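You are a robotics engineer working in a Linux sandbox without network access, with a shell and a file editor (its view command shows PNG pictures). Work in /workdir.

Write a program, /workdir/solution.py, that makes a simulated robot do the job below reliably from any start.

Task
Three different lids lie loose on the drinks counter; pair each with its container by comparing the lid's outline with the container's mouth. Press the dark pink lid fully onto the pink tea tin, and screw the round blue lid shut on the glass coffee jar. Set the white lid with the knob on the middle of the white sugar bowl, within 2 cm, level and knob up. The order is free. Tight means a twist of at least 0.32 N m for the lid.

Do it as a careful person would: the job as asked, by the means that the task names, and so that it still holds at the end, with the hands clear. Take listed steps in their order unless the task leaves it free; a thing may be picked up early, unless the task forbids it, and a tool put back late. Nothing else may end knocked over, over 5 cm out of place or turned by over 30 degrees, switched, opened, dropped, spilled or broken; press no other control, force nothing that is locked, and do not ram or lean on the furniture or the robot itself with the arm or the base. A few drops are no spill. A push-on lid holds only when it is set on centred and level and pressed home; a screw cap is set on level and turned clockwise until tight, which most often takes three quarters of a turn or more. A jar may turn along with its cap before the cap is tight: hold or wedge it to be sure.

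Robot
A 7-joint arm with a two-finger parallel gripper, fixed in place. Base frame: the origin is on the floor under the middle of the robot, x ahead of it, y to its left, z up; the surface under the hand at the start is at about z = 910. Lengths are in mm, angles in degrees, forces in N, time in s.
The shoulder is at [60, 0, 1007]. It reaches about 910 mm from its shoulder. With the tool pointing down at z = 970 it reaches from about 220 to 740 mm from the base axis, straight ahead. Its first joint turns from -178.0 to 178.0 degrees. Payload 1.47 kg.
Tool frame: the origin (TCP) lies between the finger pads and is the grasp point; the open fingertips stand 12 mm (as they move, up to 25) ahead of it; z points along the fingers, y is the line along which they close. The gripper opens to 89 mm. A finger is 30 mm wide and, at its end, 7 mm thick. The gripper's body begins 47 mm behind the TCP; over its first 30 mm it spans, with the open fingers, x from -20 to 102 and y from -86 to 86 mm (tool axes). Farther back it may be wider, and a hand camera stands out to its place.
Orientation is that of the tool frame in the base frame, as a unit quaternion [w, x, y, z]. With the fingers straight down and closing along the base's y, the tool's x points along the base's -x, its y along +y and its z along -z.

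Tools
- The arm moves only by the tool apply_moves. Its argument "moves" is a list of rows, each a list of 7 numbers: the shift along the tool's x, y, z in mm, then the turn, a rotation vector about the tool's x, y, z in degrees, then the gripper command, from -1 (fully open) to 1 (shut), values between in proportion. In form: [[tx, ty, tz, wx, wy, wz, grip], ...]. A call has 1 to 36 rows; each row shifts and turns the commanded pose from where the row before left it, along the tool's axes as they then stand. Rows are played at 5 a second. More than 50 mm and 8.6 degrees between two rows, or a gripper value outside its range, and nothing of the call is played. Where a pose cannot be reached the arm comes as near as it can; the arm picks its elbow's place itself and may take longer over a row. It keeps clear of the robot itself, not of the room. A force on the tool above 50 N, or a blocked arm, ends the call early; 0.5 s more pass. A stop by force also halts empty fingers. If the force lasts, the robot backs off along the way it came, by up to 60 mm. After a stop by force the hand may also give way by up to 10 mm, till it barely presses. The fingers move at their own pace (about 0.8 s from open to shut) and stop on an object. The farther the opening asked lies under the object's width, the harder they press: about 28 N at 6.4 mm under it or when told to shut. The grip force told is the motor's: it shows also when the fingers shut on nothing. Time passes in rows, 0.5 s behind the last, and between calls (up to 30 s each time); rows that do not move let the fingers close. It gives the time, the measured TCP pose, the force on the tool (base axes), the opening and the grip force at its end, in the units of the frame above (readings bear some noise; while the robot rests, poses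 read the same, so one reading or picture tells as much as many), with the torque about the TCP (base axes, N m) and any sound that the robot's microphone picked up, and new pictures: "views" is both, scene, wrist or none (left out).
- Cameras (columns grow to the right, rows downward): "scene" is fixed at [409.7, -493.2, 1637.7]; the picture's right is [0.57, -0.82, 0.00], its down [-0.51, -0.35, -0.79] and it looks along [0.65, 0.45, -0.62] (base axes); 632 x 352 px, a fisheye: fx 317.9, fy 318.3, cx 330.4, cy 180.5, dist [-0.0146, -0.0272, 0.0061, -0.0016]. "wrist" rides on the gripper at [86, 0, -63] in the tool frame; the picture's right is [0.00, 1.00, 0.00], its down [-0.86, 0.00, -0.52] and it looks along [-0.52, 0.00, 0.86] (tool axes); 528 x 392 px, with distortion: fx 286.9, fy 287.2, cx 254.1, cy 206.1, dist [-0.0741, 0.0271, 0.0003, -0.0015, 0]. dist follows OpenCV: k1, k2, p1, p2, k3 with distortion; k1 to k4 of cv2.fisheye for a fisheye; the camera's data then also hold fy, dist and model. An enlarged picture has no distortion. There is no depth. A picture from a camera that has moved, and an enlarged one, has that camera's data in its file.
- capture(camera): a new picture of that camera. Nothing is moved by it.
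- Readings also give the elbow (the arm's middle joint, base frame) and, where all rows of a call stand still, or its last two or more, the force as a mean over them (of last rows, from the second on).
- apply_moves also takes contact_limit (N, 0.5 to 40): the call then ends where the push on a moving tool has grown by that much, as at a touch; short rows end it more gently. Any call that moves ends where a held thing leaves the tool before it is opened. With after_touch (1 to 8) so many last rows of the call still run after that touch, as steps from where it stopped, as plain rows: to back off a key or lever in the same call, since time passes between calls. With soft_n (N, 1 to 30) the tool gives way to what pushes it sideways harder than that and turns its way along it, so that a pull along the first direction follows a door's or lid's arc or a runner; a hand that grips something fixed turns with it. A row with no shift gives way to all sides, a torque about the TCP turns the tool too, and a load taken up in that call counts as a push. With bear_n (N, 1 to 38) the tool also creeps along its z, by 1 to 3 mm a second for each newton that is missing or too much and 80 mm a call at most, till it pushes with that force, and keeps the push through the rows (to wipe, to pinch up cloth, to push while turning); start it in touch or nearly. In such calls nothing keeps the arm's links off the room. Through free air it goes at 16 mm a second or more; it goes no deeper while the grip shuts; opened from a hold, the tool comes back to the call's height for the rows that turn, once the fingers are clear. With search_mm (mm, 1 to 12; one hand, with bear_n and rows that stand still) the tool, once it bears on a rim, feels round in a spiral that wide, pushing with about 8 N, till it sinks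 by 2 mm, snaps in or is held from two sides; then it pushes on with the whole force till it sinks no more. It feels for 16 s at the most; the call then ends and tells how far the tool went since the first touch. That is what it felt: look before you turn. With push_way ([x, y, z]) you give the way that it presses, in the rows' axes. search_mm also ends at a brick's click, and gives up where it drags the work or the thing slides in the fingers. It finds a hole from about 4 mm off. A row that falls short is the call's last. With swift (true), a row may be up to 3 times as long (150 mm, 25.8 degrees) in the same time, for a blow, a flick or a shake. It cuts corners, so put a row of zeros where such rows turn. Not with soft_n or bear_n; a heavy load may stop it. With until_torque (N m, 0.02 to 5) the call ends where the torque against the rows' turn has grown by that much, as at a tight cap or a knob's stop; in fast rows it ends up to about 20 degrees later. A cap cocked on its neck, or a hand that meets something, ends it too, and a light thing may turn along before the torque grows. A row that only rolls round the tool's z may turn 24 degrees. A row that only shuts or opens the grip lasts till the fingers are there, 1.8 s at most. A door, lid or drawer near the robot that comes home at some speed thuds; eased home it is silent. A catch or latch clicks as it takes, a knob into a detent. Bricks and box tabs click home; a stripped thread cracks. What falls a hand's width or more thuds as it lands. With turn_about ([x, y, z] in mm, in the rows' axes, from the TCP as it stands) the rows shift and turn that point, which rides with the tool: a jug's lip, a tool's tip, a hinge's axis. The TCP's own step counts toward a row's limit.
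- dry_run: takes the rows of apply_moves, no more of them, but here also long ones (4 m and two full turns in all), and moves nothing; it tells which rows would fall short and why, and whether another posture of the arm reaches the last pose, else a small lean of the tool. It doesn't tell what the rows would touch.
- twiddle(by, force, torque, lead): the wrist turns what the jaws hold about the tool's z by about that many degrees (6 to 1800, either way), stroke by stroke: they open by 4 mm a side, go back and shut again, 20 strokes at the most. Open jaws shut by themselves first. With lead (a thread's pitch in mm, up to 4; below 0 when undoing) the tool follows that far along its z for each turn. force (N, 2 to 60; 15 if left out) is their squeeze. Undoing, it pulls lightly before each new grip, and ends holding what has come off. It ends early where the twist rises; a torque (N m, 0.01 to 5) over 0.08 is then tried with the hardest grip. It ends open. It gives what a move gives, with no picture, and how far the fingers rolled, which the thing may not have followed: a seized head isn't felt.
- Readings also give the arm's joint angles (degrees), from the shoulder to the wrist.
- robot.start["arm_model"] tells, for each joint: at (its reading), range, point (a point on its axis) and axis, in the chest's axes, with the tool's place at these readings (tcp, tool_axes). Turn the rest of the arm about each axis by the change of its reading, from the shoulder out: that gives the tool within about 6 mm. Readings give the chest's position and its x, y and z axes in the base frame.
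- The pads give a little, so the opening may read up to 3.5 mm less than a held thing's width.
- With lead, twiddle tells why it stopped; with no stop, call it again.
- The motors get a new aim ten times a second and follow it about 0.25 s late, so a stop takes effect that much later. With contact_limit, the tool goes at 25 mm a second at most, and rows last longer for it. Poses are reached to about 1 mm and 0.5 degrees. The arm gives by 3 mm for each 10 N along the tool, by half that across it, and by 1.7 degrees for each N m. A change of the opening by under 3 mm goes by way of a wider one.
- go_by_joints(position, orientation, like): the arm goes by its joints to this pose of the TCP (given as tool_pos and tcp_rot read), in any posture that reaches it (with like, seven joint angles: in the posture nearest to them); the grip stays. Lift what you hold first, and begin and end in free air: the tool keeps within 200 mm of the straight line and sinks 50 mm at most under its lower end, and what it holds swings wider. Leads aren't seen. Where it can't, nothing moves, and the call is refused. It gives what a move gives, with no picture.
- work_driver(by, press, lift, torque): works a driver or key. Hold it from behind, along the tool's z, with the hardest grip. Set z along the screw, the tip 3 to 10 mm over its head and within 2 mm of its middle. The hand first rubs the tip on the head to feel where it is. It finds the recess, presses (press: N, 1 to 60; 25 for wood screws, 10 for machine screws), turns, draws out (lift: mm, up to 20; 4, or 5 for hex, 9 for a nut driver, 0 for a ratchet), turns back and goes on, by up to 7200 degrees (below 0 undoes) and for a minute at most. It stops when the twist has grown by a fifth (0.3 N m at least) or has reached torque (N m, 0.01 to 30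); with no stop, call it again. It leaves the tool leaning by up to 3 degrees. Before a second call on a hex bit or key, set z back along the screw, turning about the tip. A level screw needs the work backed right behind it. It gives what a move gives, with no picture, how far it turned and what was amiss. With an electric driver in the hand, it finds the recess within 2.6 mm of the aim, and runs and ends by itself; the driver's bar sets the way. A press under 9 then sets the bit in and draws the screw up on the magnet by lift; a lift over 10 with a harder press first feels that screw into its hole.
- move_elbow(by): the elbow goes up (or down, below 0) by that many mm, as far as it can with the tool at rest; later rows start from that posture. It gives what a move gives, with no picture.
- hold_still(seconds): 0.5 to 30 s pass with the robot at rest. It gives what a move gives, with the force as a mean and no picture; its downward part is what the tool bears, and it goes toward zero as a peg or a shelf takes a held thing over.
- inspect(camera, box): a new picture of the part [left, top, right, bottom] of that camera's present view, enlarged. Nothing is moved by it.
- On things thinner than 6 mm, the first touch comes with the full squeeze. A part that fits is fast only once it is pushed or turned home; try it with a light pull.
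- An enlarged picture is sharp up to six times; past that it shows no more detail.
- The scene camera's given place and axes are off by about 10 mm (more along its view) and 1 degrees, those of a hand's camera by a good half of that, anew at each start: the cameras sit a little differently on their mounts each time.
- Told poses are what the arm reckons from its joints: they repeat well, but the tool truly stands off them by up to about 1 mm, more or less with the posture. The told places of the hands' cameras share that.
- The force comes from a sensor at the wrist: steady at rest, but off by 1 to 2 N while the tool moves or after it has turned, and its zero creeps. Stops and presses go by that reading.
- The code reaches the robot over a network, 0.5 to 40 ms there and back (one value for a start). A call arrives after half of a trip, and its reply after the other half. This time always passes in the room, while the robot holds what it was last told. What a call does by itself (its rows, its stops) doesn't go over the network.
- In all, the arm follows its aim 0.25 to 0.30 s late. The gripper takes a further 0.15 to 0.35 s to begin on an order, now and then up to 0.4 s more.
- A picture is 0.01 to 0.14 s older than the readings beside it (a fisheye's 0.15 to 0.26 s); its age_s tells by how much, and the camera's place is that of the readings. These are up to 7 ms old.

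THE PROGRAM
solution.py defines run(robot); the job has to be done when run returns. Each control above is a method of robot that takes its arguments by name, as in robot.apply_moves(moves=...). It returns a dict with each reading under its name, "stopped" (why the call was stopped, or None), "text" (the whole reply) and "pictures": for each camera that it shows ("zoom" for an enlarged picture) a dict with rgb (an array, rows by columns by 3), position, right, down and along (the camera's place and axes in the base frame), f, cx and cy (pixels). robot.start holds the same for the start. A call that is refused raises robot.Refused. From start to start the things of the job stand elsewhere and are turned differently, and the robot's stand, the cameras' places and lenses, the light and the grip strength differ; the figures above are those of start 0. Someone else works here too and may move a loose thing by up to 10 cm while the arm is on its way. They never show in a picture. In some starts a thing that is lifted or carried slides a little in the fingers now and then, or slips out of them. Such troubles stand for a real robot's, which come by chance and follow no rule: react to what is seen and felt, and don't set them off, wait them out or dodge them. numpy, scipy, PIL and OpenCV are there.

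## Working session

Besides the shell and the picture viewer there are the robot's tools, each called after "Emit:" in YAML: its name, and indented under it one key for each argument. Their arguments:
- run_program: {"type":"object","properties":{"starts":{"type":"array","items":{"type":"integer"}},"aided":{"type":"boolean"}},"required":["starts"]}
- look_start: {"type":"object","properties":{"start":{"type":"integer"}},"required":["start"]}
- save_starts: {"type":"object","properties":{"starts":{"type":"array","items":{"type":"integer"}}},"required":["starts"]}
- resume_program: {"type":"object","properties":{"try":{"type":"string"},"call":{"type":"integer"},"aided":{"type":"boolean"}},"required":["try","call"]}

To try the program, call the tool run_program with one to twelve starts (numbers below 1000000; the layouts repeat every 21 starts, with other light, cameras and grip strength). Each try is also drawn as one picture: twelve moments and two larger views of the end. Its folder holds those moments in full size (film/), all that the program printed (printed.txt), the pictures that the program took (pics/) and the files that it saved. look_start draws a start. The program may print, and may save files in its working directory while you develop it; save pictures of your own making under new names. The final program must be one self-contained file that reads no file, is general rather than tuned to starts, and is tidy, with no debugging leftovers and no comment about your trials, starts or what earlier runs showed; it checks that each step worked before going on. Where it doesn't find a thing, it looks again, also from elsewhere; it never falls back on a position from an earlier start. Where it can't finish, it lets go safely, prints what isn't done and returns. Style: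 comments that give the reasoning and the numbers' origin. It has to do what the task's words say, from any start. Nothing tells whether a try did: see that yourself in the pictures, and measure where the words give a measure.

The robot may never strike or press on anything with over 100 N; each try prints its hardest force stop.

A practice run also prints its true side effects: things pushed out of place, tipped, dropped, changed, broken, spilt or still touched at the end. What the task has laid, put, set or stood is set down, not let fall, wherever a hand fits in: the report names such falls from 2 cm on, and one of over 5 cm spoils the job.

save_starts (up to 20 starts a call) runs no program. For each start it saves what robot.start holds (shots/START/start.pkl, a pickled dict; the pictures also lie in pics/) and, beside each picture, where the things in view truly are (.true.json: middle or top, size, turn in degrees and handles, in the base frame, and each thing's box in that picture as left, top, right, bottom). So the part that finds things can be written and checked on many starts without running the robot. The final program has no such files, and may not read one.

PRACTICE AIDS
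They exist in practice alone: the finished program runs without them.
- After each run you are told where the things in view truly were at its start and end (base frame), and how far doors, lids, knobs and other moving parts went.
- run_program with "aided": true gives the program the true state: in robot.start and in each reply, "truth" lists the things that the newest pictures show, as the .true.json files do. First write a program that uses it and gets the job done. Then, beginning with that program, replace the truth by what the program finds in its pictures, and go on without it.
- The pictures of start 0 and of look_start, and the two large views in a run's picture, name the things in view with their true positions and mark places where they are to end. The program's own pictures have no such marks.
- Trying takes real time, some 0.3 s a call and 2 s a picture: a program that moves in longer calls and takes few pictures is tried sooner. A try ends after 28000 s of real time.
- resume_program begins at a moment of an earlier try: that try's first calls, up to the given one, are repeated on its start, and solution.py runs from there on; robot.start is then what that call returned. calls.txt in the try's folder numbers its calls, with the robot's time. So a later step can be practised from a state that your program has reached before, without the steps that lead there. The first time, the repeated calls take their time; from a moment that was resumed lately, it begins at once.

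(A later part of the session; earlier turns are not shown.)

Emit:
run_program:
  starts: [4,10,1,2,3,5,7,8]
  aided: true

```text
start 4: the program ran to its end; ended at 404 s after 250 calls; force stops 0; side effects: none; picture: runs/024_start4/film.png
truly, at the start (base frame, mm): tea tin middle [488.0, 498.0, 966.0], turned -32.0 degrees; sugar bowl lid middle [132.0, 580.0, 928.0], turned 140.0 degrees; sugar bowl middle [29.0, 671.0, 942.0], turned 137.0 degrees; coffee jar middle [242.0, 658.0, 991.0], turned -144.0 degrees; lid middle [170.0, 396.0, 919.0], turned 135.0 degrees; kitchen scale middle [332.0, 332.0, 919.0], turned -45.0 degrees; kitchen scale tare button middle [310.0, 233.0, 929.0], slid to -0.0 (shut 0.0, open 2.0); lid middle [42.0, 467.0, 923.0], turned 135.0 degrees
truly, at the end (base frame, mm): tea tin middle [485.0, 499.0, 966.0], turned -32.0 degrees; sugar bowl lid middle [29.0, 671.0, 986.0], turned 150.0 degrees; sugar bowl middle [29.0, 671.0, 942.0], turned 137.0 degrees; coffee jar middle [240.0, 661.0, 991.0], turned -146.0 degrees; lid middle [240.0, 661.0, 1064.0], turned -134.0 degrees; kitchen scale tare button middle [310.0, 233.0, 929.0], slid to -0.0 (shut 0.0, open 2.0); kitchen scale middle [332.0, 332.0, 919.0], turned -45.0 degrees
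truly, parts that move: kitchen scale tare button slides from 0 (shut) to 2 (open) mm: -0 at the start, -0 to -0 on the way, -0 at the end; right wall cupboard cupboard door turns from 0 (shut) to 94 (open) degrees: 0 at the start, 0 to 0 on the way, 0 at the end
sink white lid -1.3; Setback with the tea tin: the tea tin touched something on its way
SETBACK@60; sink blue lid 2.4; screw 3.1 ; screw 1.6 ; screw 0.2 21 31 36 42; sink pink lid 0.4; press 1.7 snap; cpu 48

start 10: the program ran to its end; ended at 410 s after 246 calls; force stops 0; side effects: none; picture: runs/024_start10/film.png
truly, at the start (base frame, mm): tea tin middle [597.0, 175.0, 966.0], turned -42.0 degrees; sugar bowl lid middle [282.0, 319.0, 928.0], turned -176.0 degrees; sugar bowl middle [505.0, 304.0, 942.0], turned 23.0 degrees; coffee jar middle [677.0, 298.0, 991.0], turned -52.0 degrees; paper cup middle [206.0, 458.0, 965.0], turned -25.0 degrees; lid middle [390.0, 190.0, 923.0], turned 135.0 degrees
truly, at the end (base frame, mm): tea tin middle [598.0, 175.0, 966.0], turned -42.0 degrees; sugar bowl lid middle [506.0, 305.0, 986.0], turned 163.0 degrees; sugar bowl middle [505.0, 304.0, 942.0], turned 23.0 degrees; coffee jar middle [678.0, 301.0, 991.0], turned -100.0 degrees; lid middle [598.0, 175.0, 1017.0], turned 138.0 degrees
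truly, parts that move: kitchen scale tare button slides from 0 (shut) to 2 (open) mm: -0 at the start, -0 to -0 on the way, -0 at the end
sink white lid -0.7; sink pink lid 0.8; press 1.9 snap; sink blue lid 3.0; screw 3.2 ; screw 1.7 ; screw 0.4 24 27 38 26 27 29 34 32 34; screw 0.2 24 18 39 26 38 25 29 47 47; cpu 52

start 1: the program ran to its end; ended at 507 s after 320 calls; force stops 0; side effects: none; picture: runs/024_start1/film.png
truly, at the start (base frame, mm): tea tin middle [711.0, 388.0, 966.0], turned -167.0 degrees; sugar bowl lid middle [305.0, 382.0, 928.0], turned 134.0 degrees; sugar bowl middle [226.0, 279.0, 942.0], turned 173.0 degrees; coffee jar middle [544.0, 192.0, 991.0], turned -30.0 degrees; lid middle [353.0, 156.0, 923.0], turned 135.0 degrees; lid middle [480.0, 86.0, 919.0], turned 135.0 degrees
truly, at the end (base frame, mm): tea tin middle [710.0, 391.0, 966.0], turned -167.0 degrees; sugar bowl lid middle [226.0, 279.0, 986.0], turned 165.0 degrees; sugar bowl middle [226.0, 279.0, 942.0], turned 173.0 degrees; coffee jar middle [553.0, 184.0, 991.0], turned -79.0 degrees; lid middle [553.0, 184.0, 1064.0], turned 178.0 degrees
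truly, parts that move: second wall cupboard cupboard door turns from 0 (shut) to 94 (open) degrees: 0 at the start, 0 to 0 on the way, 0 at the end; spray bottle trigger turns from 0 (shut) to 20 (open) degrees: -0 at the start, -0 to -0 on the way, -0 at the end; kitchen scale tare button slides from 0 (shut) to 2 (open) mm: -0 at the start, -0 to -0 on the way, -0 at the end
sink white lid 1.6; sink pink lid 7.3; press 1.9 snap; Setback with the tea tin: there is no room to take the pink lid
SETBACK@110; sink blue lid 2.4; screw 2.0 ; screw 0.7 ; screw -0.5 18 23 35 35 31 30 31 37 37; Setback with the coffee jar: nothing was felt where a touch was due
SETBACK@214; Setback with the tea tin: there is no room to take the pink lid
SETBACK@230; examine blue lid 1.00 tilt 2 foot 135.9; screw -0.7 18 37 28 35 40 35 40 41; cpu 77

start 2: the program ran to its end; ended at 421 s after 270 calls; force stops 0; side effects: none; picture: runs/024_start2/film.png
truly, at the start (base frame, mm): tea tin middle [523.0, 351.0, 966.0], turned -130.0 degrees; sugar bowl lid middle [180.0, 449.0, 928.0], turned -179.0 degrees; sugar bowl middle [325.0, 394.0, 942.0], turned 34.0 degrees; coffee jar middle [523.0, 614.0, 991.0], turned 11.0 degrees; kitchen scale tare button middle [523.0, 21.0, 929.0], slid to -0.0 (shut 0.0, open 2.0); kitchen scale middle [544.0, 120.0, 919.0], turned -45.0 degrees; lid middle [312.0, 199.0, 919.0], turned 135.0 degrees; lid middle [185.0, 269.0, 923.0], turned 135.0 degrees
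truly, at the end (base frame, mm): tea tin middle [523.0, 350.0, 966.0], turned -130.0 degrees; sugar bowl lid middle [349.0, 462.0, 986.0], turned 164.0 degrees; sugar bowl middle [349.0, 461.0, 942.0], turned 32.0 degrees; coffee jar middle [526.0, 614.0, 991.0], turned -35.0 degrees; kitchen scale tare button middle [523.0, 21.0, 929.0], slid to -0.0 (shut 0.0, open 2.0)
truly, parts that move: kitchen scale tare button slides from 0 (shut) to 2 (open) mm: -0 at the start, -0 to -0 on the way, -0 at the end; third wall cupboard cupboard door turns from 0 (shut) to 94 (open) degrees: 0 at the start, 0 to 0 on the way, 0 at the end; spray bottle trigger turns from 0 (shut) to 20 (open) degrees: -0 at the start, -0 to -0 on the way, -0 at the end
Setback with the sugar bowl: the sugar bowl is not where it was
SETBACK@29; sink pink lid 17.3; 16.9 F[-0. -0.  5.] cop[10. 28.]; sink pink lid 3.8; press 2.3 snap; sink blue lid 3.6; screw 3.5 ; screw 2.0 ; screw 0.9 25 26 34 39 36 33 30 35 33; screw 0.7 23 29 34 34 31 42 38; sink white lid 0.3; cpu 65

start 3: the program ran to its end; ended at 396 s after 252 calls; force stops 0; side effects: none; picture: runs/024_start3/film.png
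truly, at the start (base frame, mm): tea tin middle [718.0, 148.0, 966.0], turned -106.0 degrees; sugar bowl lid middle [284.0, 178.0, 928.0], turned -162.0 degrees; sugar bowl middle [417.0, 301.0, 942.0], turned 20.0 degrees; coffee jar middle [715.0, 411.0, 991.0], turned 138.0 degrees; paper cup middle [236.0, 358.0, 965.0], turned -25.0 degrees; water jug middle [519.0, 442.0, 1015.0], turned -65.0 degrees; sponge middle [332.0, 516.0, 926.0]; lid middle [420.0, 89.0, 923.0], turned 135.0 degrees; spray bottle middle [460.0, 629.0, 1045.0], turned -45.0 degrees
truly, at the end (base frame, mm): tea tin middle [715.0, 150.0, 966.0], turned -106.0 degrees; sugar bowl lid middle [418.0, 302.0, 986.0], turned -160.0 degrees; sugar bowl middle [417.0, 301.0, 942.0], turned 20.0 degrees; coffee jar middle [715.0, 412.0, 991.0], turned 134.0 degrees
truly, parts that move: second wall cupboard cupboard door turns from 0 (shut) to 94 (open) degrees: 0 at the start, 0 to 0 on the way, 0 at the end; kitchen scale tare button slides from 0 (shut) to 2 (open) mm: -0 at the start, -0 to -0 on the way, -0 at the end; left drinks counter cupboard door turns from 0 (shut) to 94 (open) degrees: 0 at the start, 0 to 0 on the way, 0 at the end
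sink white lid 0.2; sink pink lid 1.9; press 2.3 snap; sink blue lid 4.0; screw 3.5 ; screw 2.3 ; screw 0.9 18 25 35 36 43; cpu 51

start 5: the program ran to its end; ended at 407 s after 258 calls; force stops 0; side effects: none; picture: runs/024_start5/film.png
truly, at the start (base frame, mm): tea tin middle [810.0, 116.0, 966.0], turned -76.0 degrees; sugar bowl lid middle [293.0, 175.0, 928.0], turned -176.0 degrees; sugar bowl middle [382.0, 274.0, 942.0], turned -125.0 degrees; coffee jar middle [575.0, 303.0, 991.0], turned 35.0 degrees; paper cup middle [168.0, 352.0, 965.0], turned -25.0 degrees; water jug middle [451.0, 437.0, 1015.0], turned -65.0 degrees; lid middle [352.0, 83.0, 923.0], turned 135.0 degrees; lid middle [479.0, 13.0, 919.0], turned 135.0 degrees
truly, at the end (base frame, mm): tea tin middle [810.0, 114.0, 966.0], turned -76.0 degrees; sugar bowl lid middle [383.0, 274.0, 986.0], turned 98.0 degrees; sugar bowl middle [382.0, 274.0, 942.0], turned -125.0 degrees; coffee jar middle [562.0, 289.0, 991.0], turned 2.0 degrees
truly, parts that move: second wall cupboard cupboard door turns from 0 (shut) to 94 (open) degrees: 0 at the start, 0 to 0 on the way, 0 at the end; kitchen scale tare button slides from 0 (shut) to 2 (open) mm: -0 at the start, -0 to -0 on the way, -0 at the end
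sink white lid -1.1; sink pink lid -0.2; press 1.5 snap; sink blue lid 2.6; screw 2.8 ; screw 1.3 ; screw 0.0 25 27 22 33 31 30 40 32 33; screw 0.0 25 41 37; cpu 51

start 7: the program ran to its end; ended at 359 s after 228 calls; force stops 0; side effects: none; picture: runs/024_start7/film.png
truly, at the start (base frame, mm): tea tin middle [582.0, 268.0, 966.0], turned -28.0 degrees; sugar bowl lid middle [269.0, 213.0, 928.0], turned 91.0 degrees; sugar bowl middle [395.0, 291.0, 942.0], turned 141.0 degrees; coffee jar middle [726.0, 295.0, 991.0], turned -93.0 degrees; lid middle [418.0, 91.0, 923.0], turned 135.0 degrees; lid middle [545.0, 21.0, 919.0], turned 135.0 degrees; paper cup middle [234.0, 360.0, 965.0], turned -25.0 degrees; water jug middle [516.0, 445.0, 1015.0], turned -65.0 degrees; kitchen scale middle [721.0, -57.0, 919.0], turned -45.0 degrees
truly, at the end (base frame, mm): tea tin middle [583.0, 268.0, 966.0], turned -28.0 degrees; sugar bowl lid middle [395.0, 292.0, 986.0], turned 71.0 degrees; sugar bowl middle [395.0, 291.0, 942.0], turned 141.0 degrees; coffee jar middle [724.0, 295.0, 991.0], turned -107.0 degrees
truly, parts that move: second wall cupboard cupboard door turns from 0 (shut) to 94 (open) degrees: 0 at the start, 0 to 0 on the way, 0 at the end; left drinks counter cupboard door turns from 0 (shut) to 94 (open) degrees: 0 at the start, 0 to 0 on the way, 0 at the end; kitchen scale tare button slides from 0 (shut) to 2 (open) mm: -0 at the start, -0 to -0 on the way, -0 at the end; right drinks counter cupboard door turns from 0 (shut) to 94 (open) degrees: 0 at the start, 0 to 0 on the way, 0 at the end
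sink white lid -0.3; sink pink lid 0.8; press 1.6 snap; sink blue lid 21.2; 17.2 F[0. 1. 0.] cop[-273. -909.]; sink blue lid 2.6; screw 3.0 ; screw 1.6 ; screw 0.2 23 32 34 38 36 39 38 41; cpu 53

start 8: the program ran to its end; ended at 353 s after 225 calls; force stops 0; side effects: none; picture: runs/024_start8/film.png
truly, at the start (base frame, mm): tea tin middle [445.0, 250.0, 966.0], turned 49.0 degrees; sugar bowl lid middle [124.0, 433.0, 928.0], turned 156.0 degrees; sugar bowl middle [371.0, 441.0, 942.0], turned 34.0 degrees; coffee jar middle [551.0, 439.0, 991.0], turned 164.0 degrees; lid middle [320.0, 207.0, 919.0], turned 135.0 degrees; kitchen scale tare button middle [523.0, 21.0, 929.0], slid to -0.0 (shut 0.0, open 2.0); lid middle [193.0, 278.0, 923.0], turned 135.0 degrees; kitchen scale middle [544.0, 120.0, 919.0], turned -45.0 degrees
truly, at the end (base frame, mm): tea tin middle [446.0, 251.0, 966.0], turned 49.0 degrees; sugar bowl lid middle [371.0, 442.0, 986.0], turned 129.0 degrees; sugar bowl middle [371.0, 441.0, 942.0], turned 34.0 degrees; coffee jar middle [549.0, 440.0, 991.0], turned 162.0 degrees; lid middle [446.0, 251.0, 1017.0], turned -131.0 degrees
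truly, parts that move: kitchen scale tare button slides from 0 (shut) to 2 (open) mm: -0 at the start, -0 to -0 on the way, -0 at the end; third wall cupboard cupboard door turns from 0 (shut) to 94 (open) degrees: 0 at the start, 0 to 0 on the way, 0 at the end
sink white lid 0.5; sink pink lid 2.0; press 2.4 snap; sink blue lid 4.0; screw 3.7 ; screw 2.1 ; screw 1.1 25 32 37 43; cpu 52
```

```bash
cd /workdir && cat src/a_head.py src/b_arm.py && cat dev/build.sh dev/sub.py
```

```text
"""Closes the sugar bowl, the tea tin and the coffee jar with their lids.

Everything is found with the wrist camera (the scene camera is often aimed away from the counter).
Pressing and screwing need an upright tool, which reaches less far than the containers may stand; such a
container is brought nearer just above the counter, closed there and put back.

Units are mm, degrees, N and N m. A "pose" is [x, y, z, heading, lean] of the TCP: heading is the compass
direction of the camera's side of the hand, lean tips the fingers from straight down toward that direction.
"""
from contextlib import suppress
from dataclasses import dataclass, replace
from itertools import combinations, islice, product

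import cv2
import numpy as np
from scipy import ndimage, optimize, sparse
from scipy.sparse.csgraph import dijkstra
from scipy.spatial.transform import Rotation

SHOULDER = np.array([60.0, 0.0, 1007.0])
UP = np.array([0.0, 0.0, 1.0])
COUNTER = 910.0                    # the counter's height, as the robot's description gives it
OPEN = 89.0                        # the gripper's full opening


class Setback(Exception):
    """A step did not go as planned; the hand lets go, looks afresh and the step is tried again."""


@dataclass(eq=False)
class Thing:
    """A lid or a container: its sizes and looks, and where it was last seen."""
    name: str
    height: float
    width: float                   # overall: the diameter, or across the flats of a square thing
    grip_width: float              # where the fingers take it
    grip_depth: float              # how far below its top the fingertips go
    colour: tuple                  # its colour's name, with the height and radius of a ring that shows it
    edges: list                    # outlines to look for: each a convex stack of rings, and a colour step
    square: bool = False
    seat: float = 0.0              # a lid's underside above the counter when it is home
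    place: np.ndarray = None       # its middle's x, y and z, its turn, then its tilt about the base's x and y

    xy = property(lambda self: self.place[:2])
    yaw = property(lambda self: self.place[3])
    tilt = property(lambda self: abs(wrap(np.linalg.norm(self.place[4:]))))
    top = property(lambda self: placed(self.body(), self.place)[:, 2].max())
    foot = property(lambda self: placed(self.body(), self.place)[:, 2].min() - COUNTER)
    home_top = property(lambda self: COUNTER + self.seat + self.height)

    def standing(self, xy, yaw=0.0, foot=0.0):
        """Its place when upright, with its underside that far above the counter."""
        return np.array([*xy, COUNTER + foot + self.height / 2, yaw, 0.0, 0.0])

    def points(self, rings):
        """Points round the rings (height, half width), from its middle. Square things have 13 mm corners."""
        around = unit(np.arange(3.75, 360, 7.5)).T
        return np.vstack([np.column_stack([13 * around + (half - 13) * np.sign(around) if self.square else half * around,
                                           np.full(len(around), height - self.height / 2)]) for height, half in rings])

    def body(self):
        """Points that span it, from its middle."""
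        return np.vstack([self.points(self.edges[-1][0]), UP * self.height / 2, -UP * self.height / 2])

    def overturned(self, place):
        """The place at which it has the same outline, but lies the other way up."""
        middle = self.points(self.edges[-1][0]).mean(axis=0)
        return place_of(placed(2 * middle, place), attitude(place) * [1, -1, -1])


def attitude(place):
    return (Rotation.from_rotvec([*place[4:], 0], degrees=True) * Rotation.from_euler("z", place[3], degrees=True)).as_matrix()


def place_of(middle, axes):
    """The place of a thing with these axes: the reverse of attitude()."""
    tilt = np.degrees(np.arccos(np.clip(axes[2, 2], -1, 1))) * unit(np.degrees(np.arctan2(axes[0, 2], -axes[1, 2])))
    turn = Rotation.from_rotvec([*-tilt, 0], degrees=True).as_matrix() @ axes
    return np.array([*middle, np.degrees(np.arctan2(turn[1, 0], turn[0, 0])), *tilt])


def placed(points, place):
    return place[:3] + points @ attitude(place).T


def unit(angle):
    return np.array([np.cos(np.radians(angle)), np.sin(np.radians(angle))])


def wrap(angle, period=360.0):
    return (angle + period / 2) % period - period / 2


def bearing(p):
    return float(np.degrees(np.arctan2(p[1] - SHOULDER[1], p[0] - SHOULDER[0])))


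def radius(p):
    return np.linalg.norm(np.asarray(p)[..., :2] - SHOULDER[:2], axis=-1)


# ---------------------------------------------------------------------------------------------- the arm

# Link lengths, from robot.start["arm_model"]: shoulder to elbow, elbow to wrist, and from the wrist's
# middle across to the tool's axis and along that to the TCP.
UPPER_ARM, FOREARM, WRIST_ACROSS, WRIST_ALONG = 298.0, 351.0, 76.0, 247.0
GIVE = 0.7                         # mm per N by which the upright tool yields (its own 0.3, plus the joints')


def tool_axes(pose):
    """The tool's x, y and z in the base frame, as columns."""
    ahead, lean = np.append(unit(pose[3]), 0.0), np.radians(pose[4])
    x = np.cos(lean) * ahead + np.sin(lean) * UP
    z = np.sin(lean) * ahead - np.cos(lean) * UP
    return np.column_stack([x, [ahead[1], -ahead[0], 0.0], z])


def shifted(pose, shift):
    return np.concatenate([pose[:3] + shift, pose[3:]])


def between(a, b, step, turn):
    """The poses after a up to b, at most step mm and turn degrees apart."""
    count = max(np.linalg.norm(b[:3] - a[:3]) / step, np.linalg.norm(b[3:] - a[3:]) / turn, 1)
    return list(np.linspace(a, b, int(np.ceil(count)) + 1)[1:])


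def tip_length(opening):
    """The fingertips swing from 12 mm ahead of the TCP (open) to 25 (shut); 22.8 at 46 mm gives the power."""
    return 25.0 - 13.0 * (opening / OPEN) ** 2.7


def wrist_and_elbow(pose):
    """Where the wrist's middle and the elbow are in the ordinary posture, with the elbow up."""
    z = tool_axes(pose)[:, 2]
    flange = pose[:3] - WRIST_ALONG * z - SHOULDER
    across = flange - (flange @ z) * z
    wrist = flange - WRIST_ACROSS * across / np.linalg.norm(across)
    span = np.linalg.norm(wrist)
    line = wrist / span
    along = min((UPPER_ARM ** 2 - FOREARM ** 2 + span ** 2) / (2 * span), UPPER_ARM)
    above = UP - line[2] * line
    elbow = along * line + np.sqrt(UPPER_ARM ** 2 - along ** 2) * above / np.linalg.norm(above)
    return SHOULDER + wrist, SHOULDER + elbow


def in_reach(pose):
    """Neither nearly stretched (649 mm from shoulder to wrist) nor folded up over the shoulder."""
    wrist = wrist_and_elbow(pose)[0]
    return 230 < np.linalg.norm(wrist - SHOULDER) < 632 and (wrist - SHOULDER)[:2] @ unit(bearing(pose)) > 60


class Arm:
    """Turns poses into the robot's relative rows, and keeps track of the commanded pose."""

    def __init__(self, robot):
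        self.robot = robot
        self.opening = OPEN            # as commanded
        self.heard = ""
        self.zero = np.zeros(6)
        self.note(robot.start)
        self.sync()

    def note(self, reply):
        self.reading = reply
        self.position = np.array(reply["tool_pos"])
        self.axes = Rotation.from_quat(np.roll(reply["tcp_rot"], -1)).as_matrix()
        self.heard += str(reply.get("heard", ""))
        return reply

    def sync(self):
        """Takes the measured pose for the commanded one, which holds in free air and after a stop."""
        self.aim_axes = self.axes
        toward = bearing(self.position) - self.reading["joint angles"][6]
        heading = np.degrees(np.arctan2(self.axes[0, 1], -self.axes[1, 1]))
        lean = np.degrees(np.arctan2(self.axes[2, 0], -self.axes[2, 2]))
        # Bearing minus heading is the last joint's angle, which tells which way round the hand is wound.
        self.pose = np.array([*self.position, toward + wrap(heading - toward), lean])

    def row(self, shift=(0, 0, 0), turn=(0, 0, 0)):
        return [*map(float, shift), *map(float, turn), 1.0 - 2.0 * self.opening / OPEN]

    def move(self, *goals, step=40.0, rest=1, touch=None):
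        """Goes through the poses. With touch (N) it stops at a contact, and returns whether it did."""
        rows, last, axes = [], self.pose, self.aim_axes
        for goal in goals:
            for pose in between(last, goal, step, 6.5):
                turn = Rotation.from_matrix(axes.T @ tool_axes(pose)).as_rotvec(degrees=True)
                turn *= min(1.0, 8.5 / max(np.linalg.norm(turn), 1e-9))      # a row's limit
                rows.append(self.row(axes.T @ (pose[:3] - last[:3]), turn))
                last, axes = pose, axes @ Rotation.from_rotvec(turn, degrees=True).as_matrix()
        rows += [self.row()] * rest
        options = {"contact_limit": touch} if touch else {}
        for first in range(0, len(rows), 36):
            reply = self.note(self.robot.apply_moves(moves=rows[first:first + 36], **options))
            if reply["stopped"] or "out of reach" in reply["text"]:
                self.sync()
                if touch and "as was asked" in (reply["stopped"] or ""):
                    return True
                raise Setback(reply["stopped"] or "a pose was out of reach")
        self.pose, self.aim_axes = last, axes
        return False

    def settle(self, goal):
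        """Goes to a pose in free air, and makes up for what the joints leave short of it."""
        self.move(goal, step=20.0)
        if np.linalg.norm(self.position - goal[:3]) > 0.5:
            self.sync()
            self.move(goal)

    def raise_elbow(self):
        """The elbow drifts sideways over many rows, while the clearances count on its being up."""
        sag = wrist_and_elbow(self.pose)[1][2] - self.reading["elbow"][2]
        if sag > 25:
            self.note(self.robot.move_elbow(by=float(sag)))

    def grip(self, opening):
        self.opening = opening
        return self.note(self.robot.apply_moves(moves=[self.row()] * 2))["opening"]

    def load(self):
        """Force and torque on the tool since the last tare."""
        return np.array([*self.reading["wrist_force"], *self.reading["ft_torque"]]) - self.zero

    def tare(self):
        reply = self.note(self.robot.hold_still(seconds=0.5))
        self.zero = np.array([*reply.get("mean force", reply["wrist_force"]), *reply["ft_torque"]])

    def bear(self, force, turn=0.0, rows=8, **options):
        """Pushes the upright tool down with that force, turning it clockwise. Returns why it stopped."""
        moves = [self.row(turn=(0, 0, turn / rows))] * rows
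        stopped = self.note(self.robot.apply_moves(moves=moves, bear_n=force, **options))["stopped"]
        self.sync()
        if stopped and "torque" not in stopped:
            raise Setback(stopped)
        return stopped

    def nudge(self, shift=(0, 0, 0), turn=0.0, rows=2):
        """A small step from the commanded pose, which under load lies well beyond the measured one."""
        step = self.row(self.axes.T @ np.asarray(shift) / rows, (0, 0, turn / rows))
        stopped = self.note(self.robot.apply_moves(moves=[step] * rows))["stopped"]
        self.sync()
        # Half-open fingertips that come off a lid's top are reported like a thing that has slipped out.
        if stopped and not (self.opening and "left the tool" in stopped):
            raise Setback(stopped)

    def ease(self):
        """Takes the push off, so that the hand does not lurch when it lets go."""
        for _ in range(5):
            if self.load()[2] < 3:
                break
            self.nudge(UP * 0.85 * GIVE * self.load()[2])


#!/bin/bash
cd /workdir; P="src/a_head.py src/b_arm.py src/c_space.py src/d1_view.py src/d2_fit.py src/d3_scene.py src/e_job.py"
if [ "$1" = final ]; then cat $P | grep -v '# DEV$' > solution.py; else cat $P $1 src/z_dev.py > solution.py; fi; python3 -m py_compile solution.py; wc -l solution.py
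def sub(f,*pairs):
    s=open('/workdir/src/'+f).read()
    for a,b in pairs:
        assert s.count(a)==1,(f,s.count(a),a); s=s.replace(a,b)
    open('/workdir/src/'+f,'w').write(s)
def cut(f,a,b,new):
    s=open('/workdir/src/'+f).read(); i=s.index(a); j=s.index(b,i) if b else len(s)
    open('/workdir/src/'+f,'w').write(s[:i]+new+s[j:])
```

```bash
cd /workdir && sed -n 1,330p src/e_job.py
```

```text
# ---------------------------------------------------------------------------------------------- the job

HOVER = 55.0                       # from this far back along the tool, a thing shows whole between the fingers
SKIM = 12.0                        # containers are carried this far above the counter, so they cannot fall
STROKE = 120                       # the hand's turn in one stroke on the cap
LAST_BEARING = 78.0                # farther left, the raised arm would meet the robot's own camera mast
CARRY_LEANS = (15, 25, 35, 45, 55)
BOWL_LEANS = (0, 10, 20, 30, 40, 50)
LOW_LEANS = (-35, -20, 0, 20, 40, 55)      # beyond these, the camera or the wrist would meet the counter
ATTEMPTS = 5                      # setbacks allowed for each container


def ring_pose(toward, out, height, lean=0.0, turn=0.0):
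    return np.array([*(SHOULDER[:2] + out * unit(toward)), COUNTER + height, toward + turn, lean])


def lookouts(offset):
    """Poses in front of the wall cabinets that by turns show the counter up to the wall and from its front edge on."""
    poses = [ring_pose(toward, *((345, 465, 61), (330, 420, 50))[index % 2])
             for index, toward in enumerate(np.arange(LAST_BEARING - offset, -150, -16))]
    return [ring_pose(LAST_BEARING - 4, 330, 420, 50, turn=25)] + poses


def perch(toward, turn=0.0):
    """An upright pose above all loose things, on the way between the lookouts and the counter."""
    return ring_pose(toward, 380, 240, turn=turn)


def handle(thing):
    """The point between the pads at which a thing is taken, and its width there."""
    if thing.tilt > 60 and thing.grip_width < thing.width / 2:             # the knob is out of reach: take the disc
        return placed(UP * -9, thing.place), thing.width
    return placed(UP * (thing.height / 2 - thing.grip_depth + 10), thing.place), thing.grip_width


def grasp_pose(thing, heading, lean):
    """The pose at which the fingers' lowest corner is 10 mm below the handle, and their ends straddle it."""
    (point, width), tilt = handle(thing), np.radians(lean)
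    tip = tip_length(width)
    z = max(point[2] - 10, COUNTER + 3) + tip * np.cos(tilt) + 15 * abs(np.sin(tilt))      # a finger is 30 mm wide
    return np.array([*(point[:2] - unit(heading) * max(tip - 14, 0) * np.sin(tilt)), z, heading, lean])


def backed(pose, by=HOVER):
    return shifted(pose, -by * tool_axes(pose)[:, 2])


def headings(thing, xy=None):
    """The headings at which the fingers meet a thing squarely, with the last joint well inside its range."""
    toward, axes = bearing(thing.xy if xy is None else xy), attitude(thing.place)
    if thing.square:
        flats = [axis for axis in axes.T[:2] if abs(axis[2]) < np.abs(axes[2, :2]).min() + 0.15]
        turns = [np.degrees(np.arctan2(axis[1], axis[0])) + side - toward for axis in flats for side in (-90, 90)]
    elif 15 < thing.tilt < 165:
        turns = np.degrees(np.arctan2(axes[1, 2], axes[0, 2])) - toward + np.array([0, 180])
    else:
        turns = range(-150, 151, 15)
    return [toward + turn for turn in sorted(map(wrap, turns), key=abs) if abs(turn) <= 160]


def pitch(place, heading):
    """The lean at which the hand, with this heading, would stand square on a thing's top."""
    normal = attitude(place)[:, 2]
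    return np.degrees(np.arctan2(-normal[:2] @ unit(heading), normal[2]))


def merit(gap, pose):
    """Ranks poses: clearance counts up to 35 mm, then an unturned and upright hand."""
    return min(gap, 35.0) - 0.08 * abs(pose[3] - bearing(pose)) - 0.15 * abs(pose[4]) if gap > 4 else -np.inf


class Job:
    def __init__(self, robot):
        self.arm = Arm(robot)
        self.scene = Scene(self.arm)
        self.surveys = 0
        self.held = None               # the thing in the fingers
        self.taken_at = None           # the pose at which it was taken
        self.handled = set()           # lids that have been in the hand, and so may lie any way up
        self.homes = {}                # where containers stood before they were brought nearer
        self.closed = set()            # containers whose lids have been checked

    # ---- looking round

    def swing(self, goal):
        """Goes to a pose on an arc round the shoulder."""
        start, end = ([bearing(p), radius(p), p[2] - COUNTER, p[4], p[3] - bearing(p)] for p in (self.arm.pose, goal))
        self.arm.move(*[ring_pose(*p) for p in np.linspace(start, end, 2 + int(abs(end[0] - start[0]) / 6))[1:]])

    def survey(self):
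        """Looks at the whole counter from above, each time from other bearings."""
        arm, scene = self.arm, self.scene
        here = min(bearing(arm.pose), LAST_BEARING)
        if arm.pose[2] < perch(here)[2] + 20:
            self.travel(perch(here))
        elif abs(arm.pose[4]) < 10:
            self.swing(np.array([*arm.pose[:3], bearing(arm.pose), 0.0]))      # unwind the hand before it leans
            arm.raise_elbow()
        left = dict(enumerate(lookouts(5 * self.surveys % 16)))
        self.surveys += 1
        views, wanted = [], list(left)
        while wanted:
            self.swing(left.pop(min(wanted, key=lambda stop: abs(left[stop][3] - arm.pose[3]))))
            views.append(scene.look())
            counter = counter_of(views)
            known = counter.sum() * CELL ** 2 > 300 ** 2                       # a smaller patch may be anything brown
            wanted = [stop for stop, pose in left.items() if not known or counter[cells(ring_pose(pose[3], 500, 0))]]
        if scene.mount is None:
            if not counter.any():
                raise Setback("the counter is not to be seen")
            # Views with the hand rolled tell the mount's shift from its turn.
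            facing = bearing(MAP[counter][radius(MAP[counter]).argmin()])
            self.swing(ring_pose(facing, 330, 420, 50))
            rolled = []
            for turn in (0, 60, 120, -60, -120):
                self.swing(perch(facing, turn))
                rolled.append(scene.look())
            scene.mount = calibrate(views + rolled)
        scene.update(views)
        arm.robot.scene(scene)  # DEV

    # ---- moving and grasping

    def space(self, *without):
        if self.held not in self.scene.lids.values():
            return Space(self.scene.heights(*without))
        load = (placed(self.held.body()[::3], self.held.place) - self.taken_at[:3]) @ tool_axes(self.taken_at)
        return Space(self.scene.heights(self.held, *without), handle(self.held)[1], load)

    def travel(self, goal):
        arm = self.arm
        if arm.pose[2] > perch(0)[2] + 100:
            self.swing(perch(bearing(arm.pose)))
        arm.move(*self.space().route(arm.pose, goal), step=30.0 if self.held else 45.0)
        arm.raise_elbow()

    def grasps(self, thing, leans, way=(), beneath=None):
        """The grasps of a thing with their merits, for which the hand also has to stay clear along a way."""
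        space, options = self.space(thing, beneath), []
        for heading, lean in product(headings(thing), leans):
            pose = grasp_pose(thing, heading, lean)
            poses = [pose, backed(pose, HOVER / 2), backed(pose)] + [shifted(pose, s + UP * SKIM) for s in way]
            options.append((merit(space.clearance(poses), pose), pose))
        return [option for option in options if option[0] > -np.inf]

    def hover(self, thing, pose):
        """Goes to a pose over a thing and follows it until two looks agree. Returns the pose then."""
        self.travel(pose)
        planned = thing.xy
        for _ in range(4):
            before = thing.place
            self.scene.refine(thing)
            if np.linalg.norm(thing.xy - planned) > 20:
                raise Setback(f"the {thing.name} has moved")
            change = thing.place - before
            pose = pose + [*change[:3], change[3] * attitude(before)[2, 2], 0]
            if np.linalg.norm(change[:2]) < 3:
                return pose
            self.arm.move(pose)
        raise Setback(f"the {thing.name} does not stand still")

    def take(self, thing, pose):
        arm = self.arm
        if pose is None:
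            raise Setback(f"there is no room to take the {thing.name}")
        pose = backed(self.hover(thing, backed(pose)), -HOVER)
        arm.settle(backed(pose, 35))
        if arm.move(pose, step=5.0, touch=5.0):
            raise Setback(f"the hand touched something on its way to the {thing.name}")
        arm.tare()
        width = arm.grip(0.0)
        if abs(width - handle(thing)[1]) > 4:              # the pads give by up to 3.5 mm
            raise Setback(f"the fingers shut to {width:.0f} mm on the {thing.name}")
        self.held, self.taken_at = thing, pose
        self.handled.add(thing)

    def held_place(self):
        """Where the held thing is now, if it has not slid."""
        turn = self.arm.axes @ tool_axes(self.taken_at).T
        return place_of(self.arm.position + turn @ (self.held.place[:3] - self.taken_at[:3]), turn @ attitude(self.held.place))

    def release(self):
        """Opens the fingers and draws them straight back, as far as the wall cabinets leave room for the wrist."""
        arm = self.arm
        arm.ease()
        arm.grip(OPEN)
        self.held = None
        headroom = (CEILING - 52 - arm.pose[2]) / np.cos(np.radians(arm.pose[4])) - WRIST_ALONG
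        arm.move(backed(arm.pose, np.clip(headroom, 0, 45)), step=12.0)
        arm.sync()

    def lower(self, depth, force=3.0):
        """Goes down until it touches; returns the TCP's height there."""
        if not self.arm.move(shifted(self.arm.pose, -UP * depth), step=2.0, touch=force):
            raise Setback("nothing was felt where a touch was due")
        return self.arm.position[2]

    def let_go(self):
        """After a setback: sets down what is held, a lid where it was taken, and gets the hand clear."""
        arm = self.arm
        arm.tare()
        if self.held and arm.reading["opening"] > 8:
            with suppress(Setback):
                if self.held in self.scene.lids.values():
                    self.travel(shifted(self.taken_at, UP * 20))
            with suppress(Setback):
                if arm.reading["opening"] > 8:
                    self.lower(arm.pose[2] - self.taken_at[2] + 15)
        self.release()

    # ---- bringing containers within reach of the upright tool

    def work_merit(self, space, container, xy):
        """How well a container could be closed at a place, and with which heading."""
        options = []
        for heading in headings(container, xy):
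            over = np.array([*xy, container.top + 35, heading, 0.0])
            poses = [shifted(over, UP * 15), over]
            # A cap is turned in strokes to both sides of the heading.
            for turn in (0,) if container.square else range(-STROKE // 2, STROKE // 2 + 1, 15):
                poses.append(over + [0, 0, -35 if turn == 0 else -20, turn, 0])
            if container.square or abs(heading - bearing(xy)) <= 75:
                options.append((merit(space.clearance(poses), over), heading))
        return max(options)

    def carry(self, container, way):
        """Moves a container along a way just above the counter: by its rim, or by its lid once that is fast."""
        arm, lid = self.arm, self.scene.lids[container]
        part = lid if container in self.closed else container
        goal = container.xy + way[-1][:2]
        self.take(part, best(self.grasps(part, CARRY_LEANS, way, container))[1])
        self.held = container
        self.homes.setdefault(container, part.xy)
        lifted = shifted(arm.pose, UP * SKIM)
        arm.move(lifted, step=4.0)
        if arm.load()[2] > -1.2:                           # the tin weighs 2.5 N, the jar 5
            raise Setback(f"the {container.name} did not come up with the hand")
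        way = way[:-1] + [np.append(goal - part.xy, 0.0)]
        if arm.move(*[shifted(lifted, shift) for shift in way], step=10.0, touch=5.0):
            raise Setback(f"the {container.name} touched something on its way")
        self.lower(SKIM + 12)
        part.place = shifted(part.place, np.append(arm.position[:2] - lifted[:2], 0.0))
        self.release()
        self.scene.refine(part)
        container.place = container.standing(part.xy, part.yaw)

    def bring_near(self, container):
        """Makes sure that the upright tool can work on a container, moving it as little as it may."""
        scene, lid = self.scene, self.scene.lids[container]
        space = self.space(container, lid)
        if self.work_merit(space, container, container.xy)[0] > 5 and radius(container.xy) < UPRIGHT_REACH + 8:
            return
        if scene.covered(container):
            self.lay_down(container)                       # a loose lid is in the way of the grip on the rim
        lanes = Lanes(container, scene.bare(container))
        # Keep room round the container, and leave room for the hand that is to take its lid.
        from_lid = np.linalg.norm(MAP - lid.xy, axis=-1)
        cost = lanes.cost + 4 * np.maximum(35 - lanes.gap, 0) + np.maximum(150 - from_lid, 0)
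        cost[(radius(MAP) > UPRIGHT_REACH - 15) | (radius(MAP) < 380)] = np.inf
        while np.isfinite(cost.min()):
            spot = MAP.reshape(-1, 2)[cost.argmin()]
            way = lanes.to(spot)
            if self.work_merit(space, container, spot)[0] > 8 and self.grasps(container, CARRY_LEANS, way):
                return self.carry(container, way)
            cost[np.linalg.norm(MAP - spot, axis=-1) < 25] = np.inf
        raise Setback(f"there is no way to bring the {container.name} within reach")

    def put_back(self, container):
        """Returns a container to where it stood, or as near to that as there is room."""
        lanes = Lanes(container, self.scene.bare(container, self.scene.lids[container]))
        cost = np.linalg.norm(MAP - self.homes[container], axis=-1) + 1.5 * np.maximum(20 - lanes.gap, 0)
        cost += 0.03 * lanes.cost
        self.carry(container, lanes.to(MAP.reshape(-1, 2)[cost.argmin()]))

    # ---- setting the lids on

    def approach(self, container):
        """The grasp of a container's lid, and the heading with which it is then set on."""
        lid = self.scene.lids[container]
        space = self.space(container, lid)
        if container is not self.scene.bowl:
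            return best(self.grasps(lid, [0]))[1], self.work_merit(space, container, container.xy)[1]
        # The bowl's lid needs no push, so a far bowl is reached by leaning the hand, from the grasp on.
        options = [(-np.inf, (None, None))]
        for lean in BOWL_LEANS:
            value, grasp = best(self.grasps(lid, [lean]))
            for heading in headings(container) if grasp is not None else ():
                over = np.array([*container.xy, grasp[2] - lid.foot + container.height + 22, heading, lean])
                gap = space.clearance([over, shifted(over, -UP * 32), backed(over, 30)])
                options.append((value + merit(gap, over), (grasp, heading)))
        return best(options)[1]

    def set_on(self, container):
        """Fetches a container's lid and leaves it level and centred in, or over, the mouth."""
        arm, scene, lid = self.arm, self.scene, self.scene.lids[container]
        grasp, heading = self.approach(container)
        if grasp is None:
            self.lay_down(container)
            raise Setback(f"the {lid.name} had to be moved to where the hand has room")
        if container is scene.tin:
            arm.heard = ""
        lean = grasp[4]
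        heading = self.hover(container, backed(np.array([*container.xy, container.top, heading, lean]), 45))[3]
        self.take(lid, grasp)
        arm.move(shifted(arm.pose, UP * 25), step=13.0, rest=0)
        drop = self.taken_at[2] - (lid.top - lid.height)
        self.travel(np.array([*container.xy, container.top + drop + 22, heading, lean]))
        # The lid may have slid on the way, so it is aligned by where it shows in the fingers now.
        place = scene.in_hand(container, self.held_place())
        pose = np.array([*container.xy, container.top + lid.height / 2 + 5, heading, lean - pitch(place, heading)])
        offset = tool_axes(pose) @ arm.axes.T @ (place[:3] - arm.position)
        self.sink(lid, shifted(pose, -offset), lid.home_top - lid.height / 2 - offset[2], container.height - lid.seat)
        lid.place = lid.standing(container.xy, container.yaw, lid.seat)
        self.release()

    def sink(self, lid, pose, home, overlap):
        """Lowers the held lid from a pose until the TCP is nearly at the height `home`.

        There is only about 1 mm of play. A lid that lands on the rim bears on the side toward which it has
        to go, and a light push shows that side in the wrist's torque.
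        """
        arm = self.arm
        for _ in range(10):
            arm.settle(pose)
            arm.tare()
            high = self.lower(pose[2] - home + 8) - home
            arm.robot.say(f"sink {lid.name} {high:.1f}")  # DEV
            if high < 0.55 * overlap:
                return
            arm.nudge(-UP * GIVE * 6)
```

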